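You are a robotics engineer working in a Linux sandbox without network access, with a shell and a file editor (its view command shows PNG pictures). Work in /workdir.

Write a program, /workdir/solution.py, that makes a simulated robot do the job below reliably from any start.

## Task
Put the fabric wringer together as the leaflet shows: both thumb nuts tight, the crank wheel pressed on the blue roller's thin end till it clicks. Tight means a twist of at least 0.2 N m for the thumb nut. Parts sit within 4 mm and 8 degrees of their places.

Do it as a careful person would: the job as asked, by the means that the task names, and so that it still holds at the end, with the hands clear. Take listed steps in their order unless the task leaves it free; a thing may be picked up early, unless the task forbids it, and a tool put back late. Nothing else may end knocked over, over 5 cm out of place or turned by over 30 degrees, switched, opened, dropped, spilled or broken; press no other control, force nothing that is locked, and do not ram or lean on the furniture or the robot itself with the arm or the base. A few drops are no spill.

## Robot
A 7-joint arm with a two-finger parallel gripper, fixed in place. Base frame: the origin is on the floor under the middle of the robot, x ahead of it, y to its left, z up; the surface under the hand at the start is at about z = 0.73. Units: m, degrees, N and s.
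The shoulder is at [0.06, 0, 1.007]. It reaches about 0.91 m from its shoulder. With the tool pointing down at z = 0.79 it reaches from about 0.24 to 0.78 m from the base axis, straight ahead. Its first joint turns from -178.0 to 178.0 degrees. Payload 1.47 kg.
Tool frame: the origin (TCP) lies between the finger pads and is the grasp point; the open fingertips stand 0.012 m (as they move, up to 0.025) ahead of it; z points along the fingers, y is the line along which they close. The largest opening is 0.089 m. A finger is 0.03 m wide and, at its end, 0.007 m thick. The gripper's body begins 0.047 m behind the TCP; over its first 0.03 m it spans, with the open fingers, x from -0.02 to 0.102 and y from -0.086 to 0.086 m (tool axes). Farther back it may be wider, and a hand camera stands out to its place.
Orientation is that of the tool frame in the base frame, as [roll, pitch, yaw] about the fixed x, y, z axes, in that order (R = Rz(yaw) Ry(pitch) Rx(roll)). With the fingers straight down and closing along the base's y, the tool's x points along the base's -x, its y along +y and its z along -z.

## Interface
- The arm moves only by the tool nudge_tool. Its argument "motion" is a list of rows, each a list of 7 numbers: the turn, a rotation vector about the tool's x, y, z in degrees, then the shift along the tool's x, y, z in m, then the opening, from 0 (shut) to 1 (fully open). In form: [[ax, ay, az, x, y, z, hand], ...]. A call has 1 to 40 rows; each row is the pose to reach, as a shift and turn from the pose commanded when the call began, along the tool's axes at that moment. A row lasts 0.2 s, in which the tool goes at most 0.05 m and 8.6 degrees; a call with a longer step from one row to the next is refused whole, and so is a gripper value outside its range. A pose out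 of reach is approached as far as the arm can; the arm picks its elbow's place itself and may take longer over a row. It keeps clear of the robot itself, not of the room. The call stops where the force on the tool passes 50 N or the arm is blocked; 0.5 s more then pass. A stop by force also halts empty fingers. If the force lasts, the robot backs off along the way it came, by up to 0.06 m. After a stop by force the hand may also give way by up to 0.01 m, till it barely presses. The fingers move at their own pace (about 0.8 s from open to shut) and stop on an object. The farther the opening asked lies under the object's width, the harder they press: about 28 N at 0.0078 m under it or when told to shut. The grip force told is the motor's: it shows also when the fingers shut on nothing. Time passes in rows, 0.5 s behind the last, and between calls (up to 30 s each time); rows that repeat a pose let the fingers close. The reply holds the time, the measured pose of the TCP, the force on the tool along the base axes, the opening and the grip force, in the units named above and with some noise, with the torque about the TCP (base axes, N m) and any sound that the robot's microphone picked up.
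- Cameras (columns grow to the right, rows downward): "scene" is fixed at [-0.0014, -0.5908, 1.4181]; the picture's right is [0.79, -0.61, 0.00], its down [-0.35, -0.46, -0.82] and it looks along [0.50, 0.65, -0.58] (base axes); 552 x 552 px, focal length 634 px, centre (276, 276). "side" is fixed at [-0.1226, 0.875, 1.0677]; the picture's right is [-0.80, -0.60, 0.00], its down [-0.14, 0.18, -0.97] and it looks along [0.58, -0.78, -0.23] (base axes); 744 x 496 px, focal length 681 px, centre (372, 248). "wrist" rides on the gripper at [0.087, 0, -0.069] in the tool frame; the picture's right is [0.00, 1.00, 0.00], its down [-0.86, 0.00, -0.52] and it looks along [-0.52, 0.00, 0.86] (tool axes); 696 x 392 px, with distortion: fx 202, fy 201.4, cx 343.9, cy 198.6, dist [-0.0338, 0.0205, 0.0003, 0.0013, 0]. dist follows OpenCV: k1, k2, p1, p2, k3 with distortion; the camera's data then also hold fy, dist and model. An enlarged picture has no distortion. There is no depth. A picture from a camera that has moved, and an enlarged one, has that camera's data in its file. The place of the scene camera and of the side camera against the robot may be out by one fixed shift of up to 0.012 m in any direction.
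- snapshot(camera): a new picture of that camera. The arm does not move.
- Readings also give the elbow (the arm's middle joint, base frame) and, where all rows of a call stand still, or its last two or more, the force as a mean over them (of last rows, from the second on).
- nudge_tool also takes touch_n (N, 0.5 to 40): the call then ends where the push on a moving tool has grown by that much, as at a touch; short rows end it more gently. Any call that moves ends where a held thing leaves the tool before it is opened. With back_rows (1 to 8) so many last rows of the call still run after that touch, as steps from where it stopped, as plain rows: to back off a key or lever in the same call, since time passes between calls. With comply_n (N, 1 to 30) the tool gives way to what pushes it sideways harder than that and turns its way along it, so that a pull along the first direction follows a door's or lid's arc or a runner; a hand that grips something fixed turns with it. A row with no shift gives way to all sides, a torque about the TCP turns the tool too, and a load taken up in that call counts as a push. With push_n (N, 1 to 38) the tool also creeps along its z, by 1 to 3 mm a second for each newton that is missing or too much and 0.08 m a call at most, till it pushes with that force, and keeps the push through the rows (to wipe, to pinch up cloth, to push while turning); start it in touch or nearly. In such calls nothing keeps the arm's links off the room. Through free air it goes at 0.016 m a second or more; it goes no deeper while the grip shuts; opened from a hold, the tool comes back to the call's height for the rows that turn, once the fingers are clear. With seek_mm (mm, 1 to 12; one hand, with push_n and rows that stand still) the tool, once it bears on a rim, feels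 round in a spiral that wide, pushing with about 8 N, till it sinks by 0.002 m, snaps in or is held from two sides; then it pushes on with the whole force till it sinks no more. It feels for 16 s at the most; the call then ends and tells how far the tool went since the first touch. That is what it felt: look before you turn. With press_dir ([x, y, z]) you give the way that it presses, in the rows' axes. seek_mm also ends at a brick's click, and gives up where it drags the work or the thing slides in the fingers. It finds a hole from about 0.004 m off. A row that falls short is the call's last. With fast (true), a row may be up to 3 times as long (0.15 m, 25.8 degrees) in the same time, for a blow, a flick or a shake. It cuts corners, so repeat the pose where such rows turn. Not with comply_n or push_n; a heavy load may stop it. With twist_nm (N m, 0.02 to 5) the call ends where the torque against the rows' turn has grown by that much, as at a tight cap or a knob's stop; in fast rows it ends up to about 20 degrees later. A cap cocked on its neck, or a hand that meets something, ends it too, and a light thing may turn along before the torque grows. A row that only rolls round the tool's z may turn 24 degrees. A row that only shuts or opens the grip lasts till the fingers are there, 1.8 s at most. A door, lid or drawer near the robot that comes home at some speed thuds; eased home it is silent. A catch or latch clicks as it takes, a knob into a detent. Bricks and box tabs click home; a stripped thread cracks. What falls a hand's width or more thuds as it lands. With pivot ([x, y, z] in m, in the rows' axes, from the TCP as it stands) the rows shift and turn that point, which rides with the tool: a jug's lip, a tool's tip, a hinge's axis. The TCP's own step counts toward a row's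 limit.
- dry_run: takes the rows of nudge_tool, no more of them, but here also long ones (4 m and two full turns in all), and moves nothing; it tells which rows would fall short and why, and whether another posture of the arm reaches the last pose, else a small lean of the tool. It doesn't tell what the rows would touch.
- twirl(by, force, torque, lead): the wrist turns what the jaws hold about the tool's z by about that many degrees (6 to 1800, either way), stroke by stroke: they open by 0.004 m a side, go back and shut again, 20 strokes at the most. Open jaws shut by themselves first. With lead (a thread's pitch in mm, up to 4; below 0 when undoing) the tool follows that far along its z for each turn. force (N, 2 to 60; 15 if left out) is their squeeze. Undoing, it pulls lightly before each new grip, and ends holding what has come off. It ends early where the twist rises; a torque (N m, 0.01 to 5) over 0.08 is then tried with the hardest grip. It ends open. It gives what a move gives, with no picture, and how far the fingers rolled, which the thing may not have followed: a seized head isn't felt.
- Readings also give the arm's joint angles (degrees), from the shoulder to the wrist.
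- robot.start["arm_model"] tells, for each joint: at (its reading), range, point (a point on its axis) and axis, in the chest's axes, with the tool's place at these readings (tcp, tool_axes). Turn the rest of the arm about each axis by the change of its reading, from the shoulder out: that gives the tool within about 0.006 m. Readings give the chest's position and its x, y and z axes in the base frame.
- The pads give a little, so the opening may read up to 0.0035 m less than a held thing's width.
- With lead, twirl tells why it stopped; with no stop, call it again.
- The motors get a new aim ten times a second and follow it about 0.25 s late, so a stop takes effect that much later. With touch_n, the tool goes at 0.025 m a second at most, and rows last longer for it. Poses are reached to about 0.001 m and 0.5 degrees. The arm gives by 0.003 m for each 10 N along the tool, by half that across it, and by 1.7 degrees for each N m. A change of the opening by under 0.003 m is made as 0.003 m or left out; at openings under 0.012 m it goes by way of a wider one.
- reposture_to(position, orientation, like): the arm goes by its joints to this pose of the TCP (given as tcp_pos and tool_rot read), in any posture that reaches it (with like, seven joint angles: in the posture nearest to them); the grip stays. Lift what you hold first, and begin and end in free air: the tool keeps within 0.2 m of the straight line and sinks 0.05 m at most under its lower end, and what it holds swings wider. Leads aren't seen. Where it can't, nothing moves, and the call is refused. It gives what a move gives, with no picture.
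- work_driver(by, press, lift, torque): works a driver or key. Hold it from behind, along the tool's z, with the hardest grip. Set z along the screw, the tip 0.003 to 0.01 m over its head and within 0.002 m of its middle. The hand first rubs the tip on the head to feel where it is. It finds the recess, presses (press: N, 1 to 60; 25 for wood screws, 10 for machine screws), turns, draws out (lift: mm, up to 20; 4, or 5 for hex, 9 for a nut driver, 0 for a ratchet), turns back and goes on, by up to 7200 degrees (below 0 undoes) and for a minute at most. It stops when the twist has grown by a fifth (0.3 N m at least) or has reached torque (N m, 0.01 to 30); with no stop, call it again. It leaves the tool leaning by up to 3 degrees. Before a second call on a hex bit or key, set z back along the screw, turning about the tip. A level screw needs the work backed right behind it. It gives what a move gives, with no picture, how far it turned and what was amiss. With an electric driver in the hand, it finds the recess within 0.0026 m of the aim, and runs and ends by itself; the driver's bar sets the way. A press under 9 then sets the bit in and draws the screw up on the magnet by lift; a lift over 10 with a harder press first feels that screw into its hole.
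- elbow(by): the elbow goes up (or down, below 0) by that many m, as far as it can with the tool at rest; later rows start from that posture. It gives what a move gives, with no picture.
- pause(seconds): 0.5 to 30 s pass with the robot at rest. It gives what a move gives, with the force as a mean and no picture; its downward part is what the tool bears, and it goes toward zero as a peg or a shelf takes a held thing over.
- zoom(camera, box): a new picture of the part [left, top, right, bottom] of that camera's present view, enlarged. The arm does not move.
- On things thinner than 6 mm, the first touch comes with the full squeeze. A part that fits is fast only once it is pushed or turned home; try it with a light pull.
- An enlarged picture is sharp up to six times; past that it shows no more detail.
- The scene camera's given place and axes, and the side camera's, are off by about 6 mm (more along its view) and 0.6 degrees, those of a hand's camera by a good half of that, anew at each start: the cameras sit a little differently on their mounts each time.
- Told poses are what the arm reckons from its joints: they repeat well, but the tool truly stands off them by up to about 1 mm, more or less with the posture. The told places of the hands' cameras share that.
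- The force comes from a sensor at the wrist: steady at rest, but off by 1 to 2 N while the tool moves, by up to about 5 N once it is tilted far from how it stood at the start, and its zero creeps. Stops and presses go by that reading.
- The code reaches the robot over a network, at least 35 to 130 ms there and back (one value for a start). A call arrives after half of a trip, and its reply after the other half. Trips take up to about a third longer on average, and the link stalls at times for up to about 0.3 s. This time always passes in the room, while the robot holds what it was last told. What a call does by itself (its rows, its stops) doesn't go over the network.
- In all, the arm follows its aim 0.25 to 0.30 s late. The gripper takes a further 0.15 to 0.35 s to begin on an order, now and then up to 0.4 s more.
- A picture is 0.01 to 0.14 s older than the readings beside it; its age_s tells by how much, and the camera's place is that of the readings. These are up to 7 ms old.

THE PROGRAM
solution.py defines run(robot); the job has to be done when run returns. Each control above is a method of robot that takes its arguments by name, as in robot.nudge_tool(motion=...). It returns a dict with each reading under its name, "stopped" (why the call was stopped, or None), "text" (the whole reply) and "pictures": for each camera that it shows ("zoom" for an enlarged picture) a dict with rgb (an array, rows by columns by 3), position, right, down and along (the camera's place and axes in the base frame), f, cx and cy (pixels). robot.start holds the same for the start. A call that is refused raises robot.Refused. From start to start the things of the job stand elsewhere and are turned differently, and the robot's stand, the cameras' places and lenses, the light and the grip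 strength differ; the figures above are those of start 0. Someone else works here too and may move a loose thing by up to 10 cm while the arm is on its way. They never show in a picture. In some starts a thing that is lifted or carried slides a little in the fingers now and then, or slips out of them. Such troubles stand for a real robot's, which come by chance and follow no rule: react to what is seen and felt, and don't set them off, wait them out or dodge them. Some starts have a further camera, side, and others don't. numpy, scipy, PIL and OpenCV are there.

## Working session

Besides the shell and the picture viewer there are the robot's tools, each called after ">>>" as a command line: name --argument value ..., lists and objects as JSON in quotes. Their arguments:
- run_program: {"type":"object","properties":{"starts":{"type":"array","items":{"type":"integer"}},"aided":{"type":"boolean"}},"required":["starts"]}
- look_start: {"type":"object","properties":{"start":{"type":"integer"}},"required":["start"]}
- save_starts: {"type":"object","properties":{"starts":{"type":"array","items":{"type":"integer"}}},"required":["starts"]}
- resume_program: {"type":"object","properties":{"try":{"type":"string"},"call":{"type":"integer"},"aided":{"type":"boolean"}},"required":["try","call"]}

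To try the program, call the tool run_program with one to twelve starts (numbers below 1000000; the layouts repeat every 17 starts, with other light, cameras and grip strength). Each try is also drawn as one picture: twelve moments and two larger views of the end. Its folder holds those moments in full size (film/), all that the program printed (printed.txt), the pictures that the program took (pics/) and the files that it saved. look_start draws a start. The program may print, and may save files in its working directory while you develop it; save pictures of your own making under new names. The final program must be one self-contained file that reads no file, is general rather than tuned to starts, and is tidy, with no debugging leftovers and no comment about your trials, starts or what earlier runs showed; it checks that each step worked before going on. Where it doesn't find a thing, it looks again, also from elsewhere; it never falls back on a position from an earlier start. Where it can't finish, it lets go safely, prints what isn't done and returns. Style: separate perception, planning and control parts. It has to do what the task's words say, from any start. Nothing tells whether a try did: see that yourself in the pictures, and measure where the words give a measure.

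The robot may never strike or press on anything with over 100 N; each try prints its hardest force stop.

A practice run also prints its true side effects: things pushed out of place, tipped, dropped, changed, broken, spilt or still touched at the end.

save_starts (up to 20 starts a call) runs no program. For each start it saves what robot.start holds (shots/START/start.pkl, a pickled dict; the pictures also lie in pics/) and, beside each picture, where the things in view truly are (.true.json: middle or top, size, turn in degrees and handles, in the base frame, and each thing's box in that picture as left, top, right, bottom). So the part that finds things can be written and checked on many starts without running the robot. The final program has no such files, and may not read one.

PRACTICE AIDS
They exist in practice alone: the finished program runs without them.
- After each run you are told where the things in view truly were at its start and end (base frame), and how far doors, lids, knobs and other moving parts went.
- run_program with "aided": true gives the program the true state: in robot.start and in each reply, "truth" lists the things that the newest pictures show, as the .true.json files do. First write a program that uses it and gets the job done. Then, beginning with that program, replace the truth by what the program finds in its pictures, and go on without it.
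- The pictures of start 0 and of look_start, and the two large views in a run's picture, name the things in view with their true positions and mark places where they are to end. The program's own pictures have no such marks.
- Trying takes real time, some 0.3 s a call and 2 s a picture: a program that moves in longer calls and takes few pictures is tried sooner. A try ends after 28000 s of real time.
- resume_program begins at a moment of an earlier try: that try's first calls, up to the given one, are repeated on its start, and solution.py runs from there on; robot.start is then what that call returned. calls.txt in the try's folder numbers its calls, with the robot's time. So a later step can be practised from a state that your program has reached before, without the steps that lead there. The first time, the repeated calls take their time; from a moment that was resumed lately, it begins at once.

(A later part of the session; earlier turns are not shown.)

```bash
cd /workdir && ls && wc -l src/* && cat dev/build.sh && cat dev/resume.sh dev/sum.sh dev/ctx.sh
```

```text
dev
pics
runs
shots
solution.py
src
start0
    19 src/00_head.py
   229 src/10_geom.py
   129 src/20_parts.py
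   242 src/30_view.py
   199 src/32_find.py
   207 src/34_measure.py
    85 src/40_kin.py
   458 src/42_plan.py
   140 src/50_arm.py
   115 src/52_move.py
   231 src/60_scout.py
   305 src/70_job.py
  2359 total
cd /workdir; if [ "$1" = clean ]; then cat src/*.py > solution.py; else cat src/*.py dev/debug.py $1 > solution.py; fi; python -m py_compile solution.py && rm -rf __pycache__
cd /workdir; python - "$@" <<'X'
import sys,pickle,glob,base64
d=glob.glob(f'/workdir/runs/{sys.argv[1]}')[0]; S=pickle.load(open(d+'/states.pkl','rb')); n=int(sys.argv[2])
open('dev/_resume.py','w').write(f"\nimport base64\n_D.resume=_pickle.loads(base64.b64decode({base64.b64encode(S[n])!r})); _D.n={n}\n"+(open(sys.argv[3]).read() if len(sys.argv)>3 else ''))
X
bash dev/build.sh dev/_resume.py
# usage: sum.sh 029
for d in /workdir/runs/$1_*; do echo "== $(basename $d) $(tail -1 $d/log.txt | cut -d' ' -f1-2)"; grep -E "SETBACK|SLID|set_down| drag|  ! .*(force|block|thud|crack)" $d/log.txt | cut -c1-150 | sed 's/  */ /g' | head -${2:-14}; grep -v "^real" $d/printed.txt | tail -1 | cut -c1-200; done
# usage: ctx.sh run pattern before after
grep -m${5:-1} -B${3:-8} -A${4:-4} "$2" /workdir/runs/$1/log.txt | cut -c1-170
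```

```bash
cd /workdir && cat src/70_job*
```

```text
class Assembly:
    """Fits the parts one by one, checks each, and tries again after a setback."""

    TRIES = 8
    OFFSETS = np.array([(0, 0), (0, 0), (0, 1), (0, -1), (1, 0), (-1, 0)]) * 2 * MM
    ASIDE = 0.085  # a wide part hides the frame from the hand camera unless it is held this far off
    THREAD, PITCH, TIGHT = 6 * MM, 1 * MM, 0.35

    def __init__(self, robot):
        self.arm = Arm(robot)
        self.bench = Bench(TABLE_HEIGHT)
        camera = HandCamera(robot, self.arm.tool)
        self.planner = Planner(Kinematics(robot.start), self.bench, camera.told[:3, 3])
        self.hand = Hand(self.arm, self.planner)
        self.scout = Scout(self.hand, camera)
        self.plan, self.hold, self.origin = None, None, None
        self.aims, self.attempt, self.frame_checked = [], 0, False

    def persist(self, name, action):
        """Does a thing, anew after each setback, till it works or has failed too often."""
        for self.attempt in range(1, self.TRIES + 1):
            try:
                return action()
            except Setback as setback:
                print(f"{name}: {setback}")
                self.recover()
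        raise Setback(f"{name}: given up")

    def recover(self):
        """Gets the hand clear.  Takes note that it has lost its part, or else of where it failed."""
        if self.hand.load and self.arm.width < self.hand.load.kind.across / 2:
            self.hand.load = None
        else:
            self.planner.spurned += self.aims
        self.aims = []
        self.hand.rise()

    def get_ready(self):
        self.scout.calibrate(self.scout.find_frame())
        self.scout.touch_base()
        self.scout.survey(LONG_KINDS + SMALL_KINDS, least=3)
        self.bench.note_layout()

    # Taking and setting down

    def approach(self, item, plan):
        """Hovers over a part and looks.  Returns whether the plan still suits what it sees."""
        self.arm.opening = plan.opening
        outlook = self.hand.free_pose(hovering(plan.pick))
        if item.kind in SMALL_KINDS and self.planner.hidden(item, outlook):
            outlook = [*self.scout.vantages(item), outlook][0]
        before = item.pose
        self.scout.confirm(item, outlook)
        distance, angle = gap_between(before, item.pose)
        plan.pick = item.pose @ inverse(before) @ plan.pick
        return distance < 8 * MM and angle < 7 and self.planner.suits(item, plan)

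    def take(self, item, planning):
        """Picks a part up as a planning function says.  Returns whether there was a way."""
        for _ in range(4):
            plan = planning(item)
            if plan is None:
                return False
            self.aims = [plan.pick]
            if self.approach(item, plan):
                self.plan = plan
                if self.origin is None or not self.bench.in_frame(item):
                    self.origin = plan.pick @ inverse(plan.grip.pose)
                self.hand.grip(item, plan)
                self.hold = Hold(self.hand.load, *self.scout.look_at_load())
                self.hand.load = self.hold.load
                if self.hold.looks[1].merit < 0.4 and self.attempt <= 3:
                    self.bench.loose.append(item)
                    self.hand.let_go()
                    raise Setback("it doesn't lie in the fingers as it should")
                self.hand.move(shifted(self.arm.aim, 0.02 * Z), stride=0.007)
                return True
        raise Setback("the part doesn't keep still")

    def set_down(self, goal):
        """Puts the part that is in the fingers down at a pose on the mat."""
        self.hand.travel(self.hand.free_pose(shifted(goal @ inverse(self.hand.load.pose), 0.04 * Z)))
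        self.hand.load, _ = self.hold.review(*self.scout.look_at_load())
        tool = goal @ inverse(self.hand.load.pose)
        self.hand.move(shifted(tool, self.arm.aim[2, 3] * Z - tool[2, 3] * Z), shifted(tool, 0.012 * Z))
        self.arm.feel(shifted(tool, -6 * MM * Z), 3, 0.002)
        self.bench.loose.append(Item(self.hand.load.kind, goal))
        self.hand.let_go()

    def fetch(self, step):
        """Gets a part for the step into the fingers, held so that it can go into its place."""
        kind = step.kind
        for _ in range(5):
            if not any(item.kind is kind for item in self.bench.loose):
                self.scout.survey([kind], first=self.bench.on_mat(self.arm.tool)[:3, 3])
            items = [item for item in self.bench.loose if item.kind is kind]
            if not items:
                raise Setback("it is nowhere to be seen")
            plans = {item: self.planner.plan_fitting(item, step) for item in items}
            item = min(items, key=lambda i: (plans[i].cost if plans[i] else 100) - i.merit)
            if not plans[item] and not item.seen_closely:
                self.scout.inspect(item)
            if self.take(item, lambda i: self.planner.plan_fitting(i, step)):
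                return
            if kind in SMALL_KINDS and self.take(item, self.planner.plan_shifting):
                self.plan.shifting = True
                self.set_down(self.plan.goal)
            elif dragging := self.planner.plan_dragging(item):
                self.aims = [dragging[0]]
                self.hand.drag(item, *dragging)
            else:
                item.seen_closely = False
                raise Setback("the hand can't get at it")
        raise Setback("it doesn't come to lie so that it can be fitted")

    # Fitting

    def tool_at(self, step, seat, rise):
        """The tool pose that holds the part that far out from its seat."""
        return self.bench.frame @ shifted(seat, rise * step.way) @ inverse(self.hand.load.pose)

    def rise_of(self, step, seat):
        """How far out from its seat the part in the fingers is."""
        where = inverse(self.bench.frame) @ self.arm.tool @ self.hand.load.pose
        return (where[:3, 3] - seat[:3, 3]) @ step.way

    def watch_load(self, points=()):
        """Takes a picture of the load and the points.  A part that has slid is put back."""
        view, *holding = self.scout.look_at_load(points)
        self.hand.load, slid = self.hold.review(view, *holding)
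        if slid and self.attempt <= 3:
            self.aims = []
            self.set_down(self.origin)
            raise Setback("it has slid in the fingers")
        return view

    def sight(self, step, seat):
        """Measures the frame and the part in the fingers in one picture."""
        view = self.watch_load(Item(step.kind, self.bench.frame @ seat).surroundings(0.05))
        if not self.scout.track_frame(view) and not self.frame_checked:
            self.aims = []
            self.set_down(self.origin)
            self.scout.refind_frame()
            self.frame_checked = True
            raise Setback("the frame didn't show where it was")

    def aim_at(self, step, seat):
        """From over the frame: brings the part to just before its entry, with a look or two."""
        load, frame = self.hand.load, self.bench.frame
        start = max(step.entry, self.plan.drop) + 0.012
        near = self.tool_at(step, seat, start)
        lowest = apply(near @ load.pose, load.kind.skin)[:, 2].min()
        lookout = shifted(near, max(0, frame[2, 3] + FRAME.solid.bounds[1, 2] + 0.015 - lowest) * Z)
        if step.kind in (BAR, PAN):
            lookout = shifted(lookout, -self.ASIDE * frame[:3, 1] * np.sign(frame[:3, 1] @ frame[:3, 3]))
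        self.hand.travel(self.hand.free_pose(lookout))
        self.sight(step, seat)
        near = self.tool_at(step, seat, start)
        over = pose(near[:3, 3] * (1, 1, 0) + self.arm.aim[:3, 3] * Z, self.arm.aim[:3, :3])
        self.hand.move(over, near, stride=0.02)
        if step.kind is BAR:
            self.watch_load()
        elif step.kind is not PAN:
            self.sight(step, seat)

    def line_up(self, step):
        """Chooses the way into its place for the part in the fingers, and aims.  Returns the seat."""
        plan, goals = self.plan, [self.bench.frame @ seat for seat in step.seats]
        _, goal, drop = self.planner.best_put(None, plan.grip, goals, step.drops)
        if goal is None:
            raise Setback("the hand can't get it to its place")
        plan.goal, plan.drop, self.aims = goal, drop, [shifted(goal @ plan.grip.pose, drop * Z)]
        seat = inverse(self.bench.frame) @ goal
        self.aim_at(step, seat)
        return seat

    def lower(self, step, seat, rise, newtons=4):
        """Goes straight on till the part is that far out from its seat, or meets something."""
        way = self.bench.frame[:3, :3] @ step.way
        target = shifted(self.arm.aim, (rise - self.rise_of(step, seat)) * way)
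        self.arm.feel(target, newtons, 0.003)

    def back_off(self, step, seat, rise):
        way = self.bench.frame[:3, :3] @ step.way
        self.hand.move(shifted(self.arm.aim, (rise - self.rise_of(step, seat)) * way), stride=0.005)

    def ease_in(self, step, seat, rise):
        """Takes the part in to a depth, guided by the edges.  Returns whether it got there."""
        self.lower(step, seat, rise)
        for newtons, seek in step.nudges:
            if self.rise_of(step, seat) > rise + step.slack:
                self.arm.push(self.bench.frame[:3, :3] @ -step.way, newtons, seek)
        return self.rise_of(step, seat) < rise + step.slack

    def enter(self, step, seat, stop):
        """Gets the part past its entry and on till it is that far out from its seat."""
        across = np.cross(step.way, Y), Y
        for number, offset in enumerate(self.OFFSETS):
            aimed, start = shifted(seat, offset @ across), max(step.entry, stop) + 5 * MM
            if number:
                self.aim_at(step, seat)
            self.hand.move(self.tool_at(step, aimed, start), stride=0.005)
            self.arm.true_up()
            stages = sorted({max(step.entry - 8 * MM - step.slack, stop), stop}, reverse=True)
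            if all(self.ease_in(step, seat, rise) for rise in stages):
                return
            self.back_off(step, seat, start)
        self.set_down(self.origin)
        self.frame_checked = False
        raise Setback("it doesn't go into its place")

    def tighten(self, seat):
        """Turns the nut that sits on its stud down till it is tight."""
        load, self.hand.load, turned = self.hand.load, None, 0
        self.arm.set_opening(NUT.across + 8 * MM)
        for _ in range(5):
            left = max(0, self.THREAD - turned / 360 * self.PITCH)
            nut = pose(apply(self.bench.frame @ seat, left * Z), turn(Z, heading(self.arm.aim[:3, 0])))
            self.hand.move(nut @ pose(self.plan.grip.pose[:3, 3], downward(0)))
            rolled, tight = self.arm.twirl(1080, self.PITCH, self.TIGHT)
            turned += rolled
            if tight and turned / 360 * self.PITCH > self.THREAD / 2:
                return
            if tight:
                self.arm.twirl(-turned - 540, -self.PITCH)
                self.arm.set_opening(0)
                self.hand.load = load
                raise Setback("it binds before it is down")
        raise Setback("it doesn't come tight")

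    def press_home(self, step, seat):
        """Pushes the wheel along the roller's thin end till it clicks, and evens out the play."""
        for newtons in (4, 5, 5, 5, 5):
            if not self.arm.clicked:
                self.lower(step, seat, -0.016, newtons)
        if not self.arm.clicked:
            self.back_off(step, seat, step.entry + 4 * MM)
            raise Setback("it doesn't click")
        self.back_off(step, seat, 0)

    def check(self, step):
        """Looks whether the part sits in its place; if it is caught on the way, it counts as loose."""
        merit, stray = self.scout.sight_fitted(step)
        if stray:
            self.bench.loose.append(stray)
            self.scout.inspect(stray)
            seat = self.bench.frame @ step.seats[0]
            distance, angle = gap_between(stray.nearest_likeness(seat), seat)
            if distance > 3 * MM or angle > 7:
                raise Setback("it doesn't sit right")
            self.bench.loose.remove(stray)
        elif merit < 0.45:
            self.scout.survey([step.kind], first=self.bench.frame[:3, 3])
            if merit < 0.25 or not self.bench.lacks(step.kind):
                raise Setback("it isn't in its place")
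        self.bench.fitted.append((step.kind, step.seats[0]))
        self.origin, self.frame_checked = None, False

    def fit(self, step):
        if self.hand.load and self.attempt % 3 == 0:
            self.set_down(self.origin)
        elif self.hand.load and self.plan.shifting:
            self.set_down(self.plan.goal)
        if not self.hand.load:
            self.fetch(step)
        seat = self.line_up(step)
        if step.kind is WHEEL:
            self.arm.clicked = False
            self.enter(step, seat, step.entry - 8 * MM)
            self.press_home(step, seat)
        elif step.kind is NUT:
            self.enter(step, seat, self.THREAD)
            self.tighten(seat)
        else:
            self.enter(step, seat, self.plan.drop)
            if self.plan.drop == 0:
                self.arm.push(-Z, 5)
        self.hand.let_go()
        self.check(step)

    def withdraw(self):
        """Sets down what is still in the fingers and takes the hand away."""
        if self.hand.load:
            self.set_down(self.origin)
        self.hand.rise()
        self.hand.travel(self.hand.free_pose(self.hand.aloft(self.arm.aim)))


def run(robot):
    assembly = Assembly(robot)
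    try:
        assembly.persist("frame", assembly.get_ready)
        while len(assembly.bench.fitted) < len(LEAFLET):
            step = LEAFLET[len(assembly.bench.fitted)]
            assembly.persist(step.kind.name, functools.partial(assembly.fit, step))
        print("The wringer is assembled.")
    except Setback:
        missing = LEAFLET[len(assembly.bench.fitted):]
        print("Not fitted:", ", ".join(step.kind.name for step in missing))
    try:
        assembly.withdraw()
    except Setback as setback:
        print(f"Withdrawing: {setback}")
```

```bash
cd /workdir && cat src/42_plan*
```

```text
class Bench:
    """What is known to be on the table."""

    def __init__(self, height):
        self.height, self.frame, self.outward, self.limit = height, None, X, np.inf
        self.fitted, self.loose, self.cradles, self.spots = [], [], [], []

    def place_frame(self, frame, height):
        self.height = height
        self.frame = self.on_mat(frame)
        sides = [e * frame[:3, axis] for e in ENDS for axis in (0, 1)]
        self.outward = max(sides, key=lambda side: side @ frame[:3, 3])

    def wanted(self, kind):
        """How many parts of a kind are still to be fitted."""
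        return sum(s.kind is kind for s in LEAFLET) - sum(k is kind for k, _ in self.fitted)

    def lacks(self, kind):
        return sum(i.kind is kind and i.merit > 0.52 for i in self.loose) < self.wanted(kind)

    def take_in(self, found):
        """Keeps the likeliest of the known and the newly seen parts, as many as are wanted."""
        items = [i for i in sifted(self.loose + found) if i.middle @ self.outward < self.limit]
        self.loose = [item for n, item in enumerate(items)
                      if sum(i.kind is item.kind for i in items[:n]) < self.wanted(item.kind)]

    def note_layout(self):
        """Learns from the parts as laid out which way the mat runs and where it surely is."""
        long_parts = [i for i in self.loose if i.kind.patch is not None]
        points = np.array([self.frame[:3, 3], *(i.middle for i in long_parts)])[:, :2]
        if len(points) > 3:
            across = np.append(np.linalg.eigh(np.cov(points.T))[1][:, 0], 0)
            self.outward = across * np.sign(across @ self.outward)
            self.limit = (points @ self.outward[:2]).max() + 0.07
            self.take_in([])
        self.cradles = [(i.kind.cradle, self.on_mat(i.anchor())) for i in long_parts if i.kind.cradle]
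        places = np.array([self.frame[:3, 3], *(i.middle for i in self.loose)])
        places += 0.2 * (places.mean(axis=0) - places)
        self.spots = [self.on_mat(pose(a + s * (b - a))) for s in (0, 0.25, 0.5)
                      for a, b in itertools.permutations(places, 2)]

    def on_mat(self, where):
        return shifted(where, (self.height - where[2, 3]) * Z)

    def in_frame(self, item):
        middle = apply(inverse(self.frame), item.middle)
        return bool((np.abs(middle[:2]) < FRAME.solid.bounds[1, :2] + 0.01).all())

    def wringer(self):
        if self.frame is None:
            return []
        return [(FRAME.solid, self.frame), *((k.room, self.frame @ at) for k, at in self.fitted)]

    def bodies(self, without=None):
        return [*self.wringer(), *self.cradles,
                *((i.kind.room, i.pose) for i in self.loose if i is not without)]

    def sunk(self, item):
        """How far an item reaches below the mat's top, if it lies beside the mat."""
        depth = self.height - apply(item.pose, item.kind.skin)[:, 2].min()
        return depth if depth > 4 * MM else 0.0

    def floor(self, points, item=None):
        """Height of the surface under each point.  Beside the mat it's known only at an item."""
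        heights = np.full(len(points), self.height)
        if item is not None and self.sunk(item):
            outline = apply(item.pose, item.kind.skin)
            foot = outline[outline[:, 2] < outline[:, 2].min() + 1.5 * MM]
            heights[points @ self.outward < (foot @ self.outward).max() - MM] -= self.sunk(item)
        return heights

    def gap(self, points, without=None, enough=0.03):
        """How far the points stay from all things on the table, up to a distance that is enough."""
        low, high = points.min(axis=0) - enough, points.max(axis=0) + enough
        for solid, where in self.bodies(without):
            corners = apply(where, solid.corners)
            if (corners.max(axis=0) > low).all() and (corners.min(axis=0) < high).all():
                local = apply(inverse(where), points)
                near = ((local > solid.bounds[0] - enough) & (local < solid.bounds[1] + enough)).all(1)
                if near.any():
                    enough = min(enough, solid.distance(local[near]).min())
                    if enough <= 0:
                        break
        return enough

    def free_spots(self, item, count):
        """Roomy places on the mat, not far from an item."""
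        def merit(spot):
            room = self.gap(spot[None, :3, 3] + 0.02 * Z, item, 0.07)
            from_frame = FRAME.solid.distance(apply(inverse(self.frame), [spot[:3, 3]]))[0]
            return (room + 0.3 * min(from_frame, 0.14) - 0.1 * abs(np.hypot(*spot[:2, 3]) - 0.47)
                    - 0.05 * np.linalg.norm(spot[:3, 3] - item.middle))

        chosen = []
        for spot in sorted(self.spots, key=merit, reverse=True):
            if len(chosen) < count and all(gap_between(spot, s)[0] > 0.05 for s in chosen):
                chosen.append(spot)
        return chosen


class Grip:
    """A way to hold a part, as the tool's pose in the part's frame.

    The fingers close along `closing` and point along `down`, leaning by `tilt` degrees about the
    closing line.  The point `centre` of the part lies `depth` behind their tips and `side` toward
    the hand camera.  Lengths in millimetres.
    """

    def __init__(self, width, centre, closing, down, depth, side=0, tilt=0, cost=0.0):
        along = turn(closing, tilt) @ down
        axes = np.array([np.cross(closing, along), closing, along]).T
        self.pose = pose(np.array(centre) * MM - axes @ (side * MM, 0, fingertip(width) - depth * MM), axes)
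        self.width, self.cost = width, cost


def fitting_grips(kind):
    """The grips with which a part can go in.  On a long part, an end lies under the camera."""
    def both_ways(centre, closing, down, choices):
        return [Grip(kind.across, centre, e * closing, down, *choice) for e in ENDS for choice in choices]

    if kind is PAN:
        return both_ways((0, 0, 16), Y, -Z, [(9.5, 18)])
    if kind is BAR:
        return both_ways((0, 0, 12), Y, -Z, [(10, -25)])
    if kind in (BLUE_ROLLER, WHITE_ROLLER):
        return both_ways((0, 0, 0), Y, X, [(9, 18), (5, 18, 0, 0.3)])
    if kind is ROD:
        return both_ways((0, 0, 0), Y, X, [(7, -27), (4, -27, 0, 0.3)])
    if kind is SPRING:
        return both_ways((0, 0, 20), X, -Z, [(5, side, 0, abs(side) / 10) for side in (0, -8, 8)])
    if kind is NUT:
        return both_ways((0, 0, 15), Y, -Z, [(12, 0)])[:1]
    if kind is WHEEL:
        return both_ways((0, 0, 25), Y, -Z, [(11.6, 0, tilt, abs(abs(tilt) - 45) / 50)
                                             for tilt in (-55, -45, -35, 35, 45)])[:5]
    depth = 6.5 if kind is BEARING else 4
    return both_ways((0, 0, 9), X, -Z, [(depth, side, 0, abs(side) / 20) for side in (0, -7, 7)]
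                     + [(3, 0, tilt, 1.0) for tilt in (-15, 15)])


def shifting_grips(item, rest, sunk=0.0):
    """The best grips on a small part that keep the fingers off the table now and in a new rest.

    sunk: how far the part now reaches below the surface that the fingers have to clear.
    """
    kind, (down, later) = item.kind, (p[:3, :3].T @ -Z for p in (item.pose, rest))
    if not kind.round:
        jaws = [(kind.across, X), (0.030, Y)]
    else:
        tipped = [unit(np.cross(Z, d)) for d in (down, later) if abs(d[2]) < 0.97]
        jaws = [(kind.across, c) for c in tipped[:1] or [turn(Z, a) @ X for a in range(0, 180, 30)]]
    skin = kind.solid.skin(MM) / MM
    offsets = np.array(list(itertools.product(range(-20, 21), np.arange(-8, 12.1, 0.5))))
    grips = []
    for (width, axis), e, tilt in itertools.product(jaws, ENDS, TILTS):
        closing = e * axis
        if max(abs(closing @ down), abs(closing @ later)) > 0.2:
            continue
        contact = skin[skin @ closing > (skin @ closing).max() - 0.1]
        contact = contact[::1 + len(contact) // 80]
        centre = contact.mean(axis=0) - closing * (contact @ closing).mean()
        level = unit(down - closing * (closing @ down))
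        along = turn(closing, tilt) @ level
        plane = np.array([np.cross(along, closing), along])
        free = np.all([(centre + offsets @ plane) @ d + 15 * abs(plane[0] @ d) < (skin @ d).max() - gap
                       for d, gap in ((down, 1.5 + sunk / MM), (later, 1.5))], axis=0)
        within = ((contact - centre) @ plane.T)[None] - offsets[:, None]
        bite = np.minimum(15 - np.abs(within[..., 0]), -within[..., 1]).clip(0, 3).mean(axis=1) / 3
        costs = np.where(free & (bite > 0.08), 0.3 / (bite + 0.01) + np.abs(offsets[:, 0]) / 30, np.inf)
        for index in {np.where(zone, costs, np.inf).argmin()
                      for zone in (True, offsets[:, 0] > 7, offsets[:, 0] < -7)}:
            if np.isfinite(costs[index]):
                side, depth = offsets[index]
                grips.append(Grip(width, centre, closing, level, depth, side, tilt,
                                  costs[index] + (tilt / 60) ** 2 / 2))
    return grips


def placings(kind, rest, spots):
    """Poses of a small part that stands in a given way on the spots, turned every way."""
    rest = shifted(rest, -apply(rest, kind.solid.middle) * (1, 1, 0)
                   - Z * apply(rest, kind.skin)[:, 2].min())
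    return [spot @ spin(Z, yaw) @ rest for spot in spots for yaw in range(0, 360, 30)]


class Plan:
    """How a part gets from where it lies to a goal: pick and put are poses of the tool."""

    def __init__(self, cost, grip, pick, opening, goal, drop):
        self.cost, self.grip, self.pick, self.opening = cost, grip, pick, opening
        self.goal, self.drop, self.shifting = goal, drop, False


class Planner:
    """Chooses grips, postures and paths that keep the hand clear of everything."""

    MARGIN = 0.018

    def __init__(self, kinematics, bench, eye):
        self.kinematics, self.bench, self.eye = kinematics, bench, eye
        self.spurned = []

    def efforts(self, tools, lift=0.06):
        """The strain of each tool pose, infinite unless the arm can also rise from it."""
        tools = np.array(tools).reshape(-1, 4, 4)
        efforts = np.full(len(tools), np.inf)
        sane = tools[:, 2, 2] < -0.25
        if sane.any():
            both = np.concatenate([tools[sane], [shifted(t, lift * Z) for t in tools[sane]]])
            efforts[sane] = self.kinematics.postures(both)[1].reshape(2, -1).max(axis=0)
        return efforts

    def aversion(self, tool):
        """A cost for trying again at a pose of the tool at which something went wrong."""
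        gaps = [gap_between(tool, other) for other in self.spurned]
        return sum(2.5 for distance, angle in gaps if distance < 0.02 and angle < 8)

    def off_floor(self, tool, width, item=None):
        points = apply(tool, hand_skin(width))
        height = points[:, 2] - self.bench.floor(points, item)
        return height.min() > 1.2 * MM and height[hand_skin(width)[:, 2] < -0.04].min() > 5 * MM

    def crowding(self, tool, opening, without, least=2.3 * MM):
        """A cost for how near the hand comes to other things, at a pose and just above it."""
        skin = hand_skin(opening)
        fingers, body = (apply(tool, skin[(skin[:, 2] > -0.04) == low]) for low in (True, False))
        gap = min(self.bench.gap(points + rise * Z, without, 0.012 + extra) - extra
                  for points, extra in ((fingers, 0), (body, 3 * MM)) for rise in (0, 0.02, 0.05, 0.1))
        return np.inf if gap < least else (1 - gap / 0.012) ** 2

    def hidden(self, item, tool):
        """Whether the wringer stands between the hand camera and an item."""
        eye = apply(tool, self.eye)
        rays = item.surroundings(0) - eye
        lengths = np.linalg.norm(rays, axis=1)
        return any((solid.cast(apply(inverse(where), eye), rays @ where[:3, :3])[0] < 1 - 0.01 / lengths).any()
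                   for solid, where in self.bench.wringer())

    def best_pick(self, item, grips, likenesses, without):
        """Cost, tool pose and opening of the easiest way to take an item with one of the grips."""
        picks = [(item.pose @ like @ g.pose, g.width) for like in likenesses for g in grips]
        picks = [(tool, width) for tool, width in picks
                 if tool[2, 2] < -0.45 and self.off_floor(tool, width, item)]
        efforts = self.efforts([tool for tool, _ in picks]) + [self.aversion(p[0]) for p in picks]
        if item.kind.patch is not None:
            efforts += [8 * (1 + tool[2, 2]) for tool, _ in picks]
        best = (np.inf, None, None)
        for index in np.argsort(efforts):
            tool, width = picks[index]
            for spare, narrowness in ((0.016, 0), (0.007, 0.4)):
                cost = efforts[index] + narrowness
                if cost < best[0]:
                    cost += self.crowding(tool, width + spare, without)
                    cost += 1.5 * (item.kind in SMALL_KINDS and self.hidden(item, hovering(tool)))
                    best = min(best, (cost, tool, width + spare), key=lambda option: option[0])
        return best

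    def best_put(self, item, grip, goals, drops):
        """Cost, goal and height of release of the easiest way to bring a gripped item there."""
        opening = grip.width + RELEASE
        options = []
        for goal in goals:
            for drop in drops:
                tool = shifted(goal @ grip.pose, drop * Z)
                if tool[2, 2] < -0.25 and self.off_floor(tool, grip.width):
                    crowding = self.crowding(tool, opening, item)
                    if np.isfinite(crowding):
                        cost = 0.5 * crowding + (drop - drops[0]) / 0.01 + self.aversion(tool)
                        options.append((cost, goal, drop, tool))
                        break
        if not options:
            return np.inf, None, None
        tools = [o[3] for o in options]
        costs = np.minimum(self.efforts(tools), self.efforts(tools, 0.018) + 0.7)
        costs += [o[0] for o in options]
        return costs.min(), *options[costs.argmin()][1:3]

    def plan(self, item, grips, goals, drops=(0.0,), likenesses=(UPRIGHT,), patience=12):
        """The cheapest way to bring an item to one of the goals, or None."""
        best = None
        for grip in sorted(grips, key=lambda g: g.cost):
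            if patience == 0:
                break
            if not self.off_floor(shifted(goals[0] @ grip.pose, drops[-1] * Z), grip.width):
                continue
            taking, pick, opening = self.best_pick(item, [grip], likenesses, item)
            if np.isfinite(taking):
                putting, goal, drop = self.best_put(item, grip, goals, drops)
                if np.isfinite(putting):
                    patience -= 1
                    if best is None or grip.cost + taking + putting < best.cost:
                        best = Plan(grip.cost + taking + putting, grip, pick, opening, goal, drop)
        return best

    def suits(self, item, plan):
        """Whether a plan's pick is still clear of the things around the item."""
        return np.isfinite(self.crowding(plan.pick, plan.opening, item, 1.6 * MM))

    def plan_fitting(self, item, step):
        """The way from where an item lies straight into the wringer, if there is one."""
        kind = item.kind
        likenesses = [like for like in kind.likenesses
                      if kind.patch is not None or (item.pose @ like)[2, 2] > 0.95]
        return self.plan(item, fitting_grips(kind), [self.bench.frame @ s for s in step.seats],
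                         step.drops, likenesses)

    def plan_shifting(self, item):
        """The way to a roomy spot: upright if possible, else lying so that it can be stood up."""
        kind, spots = item.kind, self.bench.free_spots(item, 4)
        uprights = (UPRIGHT, END_FOR_END) if kind in (SPRING, BEARING) else (UPRIGHT,)
        depths = {0.0, self.bench.sunk(item)}

        def grips_for(rest):
            return [grip for sunk in depths for grip in shifting_grips(item, rest, sunk)]

        for rest in uprights:
            plan = self.plan(item, grips_for(rest), placings(kind, rest, spots[:2]))
            if plan:
                return plan
        down = item.pose[:3, :3].T @ -Z
        side = unit(down * (1, 1, 0)) if abs(down[2]) < 0.9 else Y
        if not kind.round:
            side = Y * (np.sign(side[1]) or 1)
        lying = pose(rotation=aligning(side, -Z))
        grips = [grip for rest in uprights for grip in shifting_grips(Item(kind, lying), rest)
                 if (rest @ grip.pose)[2, 2] < -0.45]
        goals = placings(kind, lying, spots)
        costs = np.array([self.best_pick(Item(kind, goal), grips, [UPRIGHT], item)[0]
                          for goal in goals])
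        goals = [goals[i] for i in np.argsort(costs)[:6] if np.isfinite(costs[i])]
        return self.plan(item, grips_for(lying), goals) if goals else None

    def plan_dragging(self, item):
        """Where the shut fingers press on a hemmed-in part, and the way to draw it out, or None."""
        outline = apply(item.pose, item.kind.skin)
        if abs(outline[:, 2].min() - self.bench.height) > 4 * MM:
            return None
        central = outline[np.hypot(*(outline - item.middle)[:, :2].T) < 0.016]
        top = item.middle * (1, 1, 0) + (central[:, 2].max() + fingertip(0)) * Z
        here, options = self.bench.gap(outline, item), []
        for yaw in range(0, 360, 15):
            way = 0.04 * turn(Z, yaw) @ X
            gaps = [self.bench.gap(outline + share * way, item) for share in (0.2, 0.4, 0.7, 1)]
            if min(gaps) > min(here, 4 * MM) - MM:
                astray = min(np.hypot(*(item.middle + way - s[:3, 3])[:2]) for s in self.bench.spots)
                options.append((astray / 3 - gaps[-1] - min(gaps), way))
        for _, way in sorted(options, key=lambda option: option[0]):
            tools = [pose(top, downward(heading(way) + yaw)) for yaw in (0, 180, 90, -90)]
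            costs = self.efforts(tools) + (0, 0, 1, 1) + [
                self.aversion(t) + sum(self.crowding(shifted(t, share * way), 0, item)
                                       for share in (0, 0.5, 1)) for t in tools]
            if np.isfinite(costs.min()):
                return tools[costs.argmin()], way
        return None

    def cleared(self, tool, cloud):
        """The pose, raised till a cloud of points that rides with the tool is clear of all."""
        while True:
            points = apply(tool, cloud)
            room = min(self.bench.gap(points, None, self.MARGIN),
                       points[:, 2].min() - self.bench.height)
            if room > self.MARGIN - 0.1 * MM:
                return tool
            tool = shifted(tool, max(self.MARGIN - room, 5 * MM) * Z)

    def within_reach(self, tool, cloud):
        """The nearest pose in free air that the arm reaches: more upright, or nearer its middle."""
        outward = (tool[:3, 3] - self.kinematics.shoulder) * (1, 1, 0)
        inward = unit(outward) * np.sign(0.4 - np.linalg.norm(outward))
        lean, axis = angle_between(tool[:3, 2], -Z), np.cross(tool[:3, 2], -Z)
        righted = [pose(tool[:3, 3], turn(axis, by) @ tool[:3, :3])
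                   for by in np.arange(2, min(lean, 15) + 0.1, 2)]
        for option in [tool, *righted, *(shifted(tool, by * inward) for by in np.arange(1, 20) * 0.015)]:
            free = self.cleared(option, cloud)
            if np.isfinite(self.efforts([free], 0.015)[0]):
                return free
        return None

    def path(self, start, joints, end, end_joints, cloud):
        """Waypoints that rise over whatever lies between two poses, and turn as the joints do."""
        turned = np.abs(end_joints - joints)[4:].max()
        count = math.ceil(max(1, gap_between(start, end)[0] / 0.025, turned / 12))
        shares = np.linspace(0, 1, count + 1)
        guides = self.kinematics.forward(joints + np.outer(shares, end_joints - joints))[0]
        ends = np.array([start[:3, 3], end[:3, 3]]) - guides[[0, -1], :3, 3] * (1, 1, 0)
        poses = [pose(guide[:3, 3] * (1, 1, 0) + ends[0] + s * (ends[1] - ends[0]), guide[:3, :3])
                 for s, guide in zip(shares, guides)]
        poses[0], poses[-1] = start, end
        heights = np.array([self.cleared(p, cloud)[2, 3] for p in poses])
        heights = np.minimum(np.maximum.accumulate(heights),
                             np.maximum.accumulate(heights[::-1])[::-1])
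        heights = ndimage.maximum_filter1d(heights, 3, mode="nearest")
        return [shifted(p, (h - p[2, 3]) * Z) for p, h in zip(poses, heights)] + [end]


def hovering(pick):
    """The tool pose from which the hand has its last look at a part."""
    return shifted(pick @ pose(-0.05 * Z), 0.025 * Z)


def viewpoint(camera, point, yaw, distance, aside=15, lean=0):
    """The tool pose from which a point lies that far from the hand camera.

    aside: the angle from the fingers' direction to the point.  lean: how far the fingers point
    away from straight down, toward the camera's side.
    """
    rotation = downward(yaw) @ turn(Y, lean)
    return pose(point - rotation @ (camera.told[:3, 3] + distance * turn(Y, -aside) @ Z), rotation)


class Step:
    """One line of the leaflet: a part and its place in the frame (millimetres).

    entry: how far from its place it first meets the frame.  turns: the ways round in which it
    may go there.  drops: how far above its place it may be let go, the best first.  way: the
    direction from which it comes.  Nudges are the pushes (N) that help it in, each with how far
    around it feels for the way.  Slack is how far short of its place it may seem to stop.
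    """

    def __init__(self, kind, place, entry, turns=(UPRIGHT,), drops=(0,), way=Z):
        self.kind, self.entry, self.drops, self.way = kind, entry * MM, np.array(drops) * MM, way
        self.seats = [pose(np.array(place) * MM) @ t for t in turns]
        self.nudges = [(7, 4 * MM)] if kind in (NUT, WHEEL) else [(6, 0), (9, 0), (12, 0)]
        self.slack = {PAN: 1.3, ROD: 4.5, BAR: 7, BLUE_ROLLER: 7, WHITE_ROLLER: 7}.get(kind, 2) * MM
        self.play = (1, 1, 0.5, 2, 2, 2) if kind in SMALL_KINDS else (1.2, 0.7, 0.4, 0.3, 0.3, 0.5)

    def mishaps(self):
        """Where the part may have been caught on the way to its seat."""
        seat, middle = self.seats[0], pose(self.kind.solid.middle)
        tilts = (0, 30, -30, 60, -60, 90) if self.kind is SPRING else (0,)
        caught = [shifted(seat @ middle @ spin(X, tilt) @ inverse(middle), rise * self.way)
                  for tilt in tilts for rise in np.arange(0, self.entry + 8 * MM, 4 * MM)
                  if tilt or rise > self.slack + 3 * MM * (self.kind is PAN)]
        if self.kind is ROD:
            caught += [pose(seat[:3, 3] + (e * 7 * MM, 0, 4 * MM), turn(Y, 2 * e) @ seat[:3, :3])
                       for e in ENDS]
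        return caught


RELEASE = 6 * MM
TILTS = (0, -15, 15, -32, 32, -45, 45, -58, 58)
ANY_WAY = [spin(Z, yaw) for yaw in range(0, 360, 30)]
LEAFLET = [
    Step(PAN, (0, 0, 13.3), 5.3),
    *(Step(BEARING, (e * 105, 0, 27.3), 106.7, drops=range(50, 80, 2)) for e in ENDS),
    Step(BLUE_ROLLER, (0, 0, 52.3), 88.7, [LYING]),
    Step(WHITE_ROLLER, (0, 0, 88.3), 52.7, [LYING]),
    *(Step(BLOCK, (e * 105, 0, 95.3), 38.7, drops=(0, 2, 4, 8)) for e in ENDS),
    *(Step(SPRING, (e * 105, 0, 113.3), 20.7, drops=(4.5,)) for e in ENDS),
    Step(BAR, (0, 0, 134), 26),
    *(Step(NUT, (e * 105, e * 17.5, 146), 14, ANY_WAY) for e in ENDS),
    *(Step(ROD, (0, e * 45.5, 70.5), 11,
           [pose(e * np.clip(20 - lean, 0, 8) / 2 * MM * Y) @ spin(X, -e * lean) @ LYING
            for lean in (40, 35, 30, 25, 20, 15, 13.5, 12, 9, 3)], range(0, 80, 2)) for e in ENDS),
    Step(WHEEL, (120.5, 0, 52.3), 17, [LYING @ way for way in ANY_WAY], way=X),
]
```

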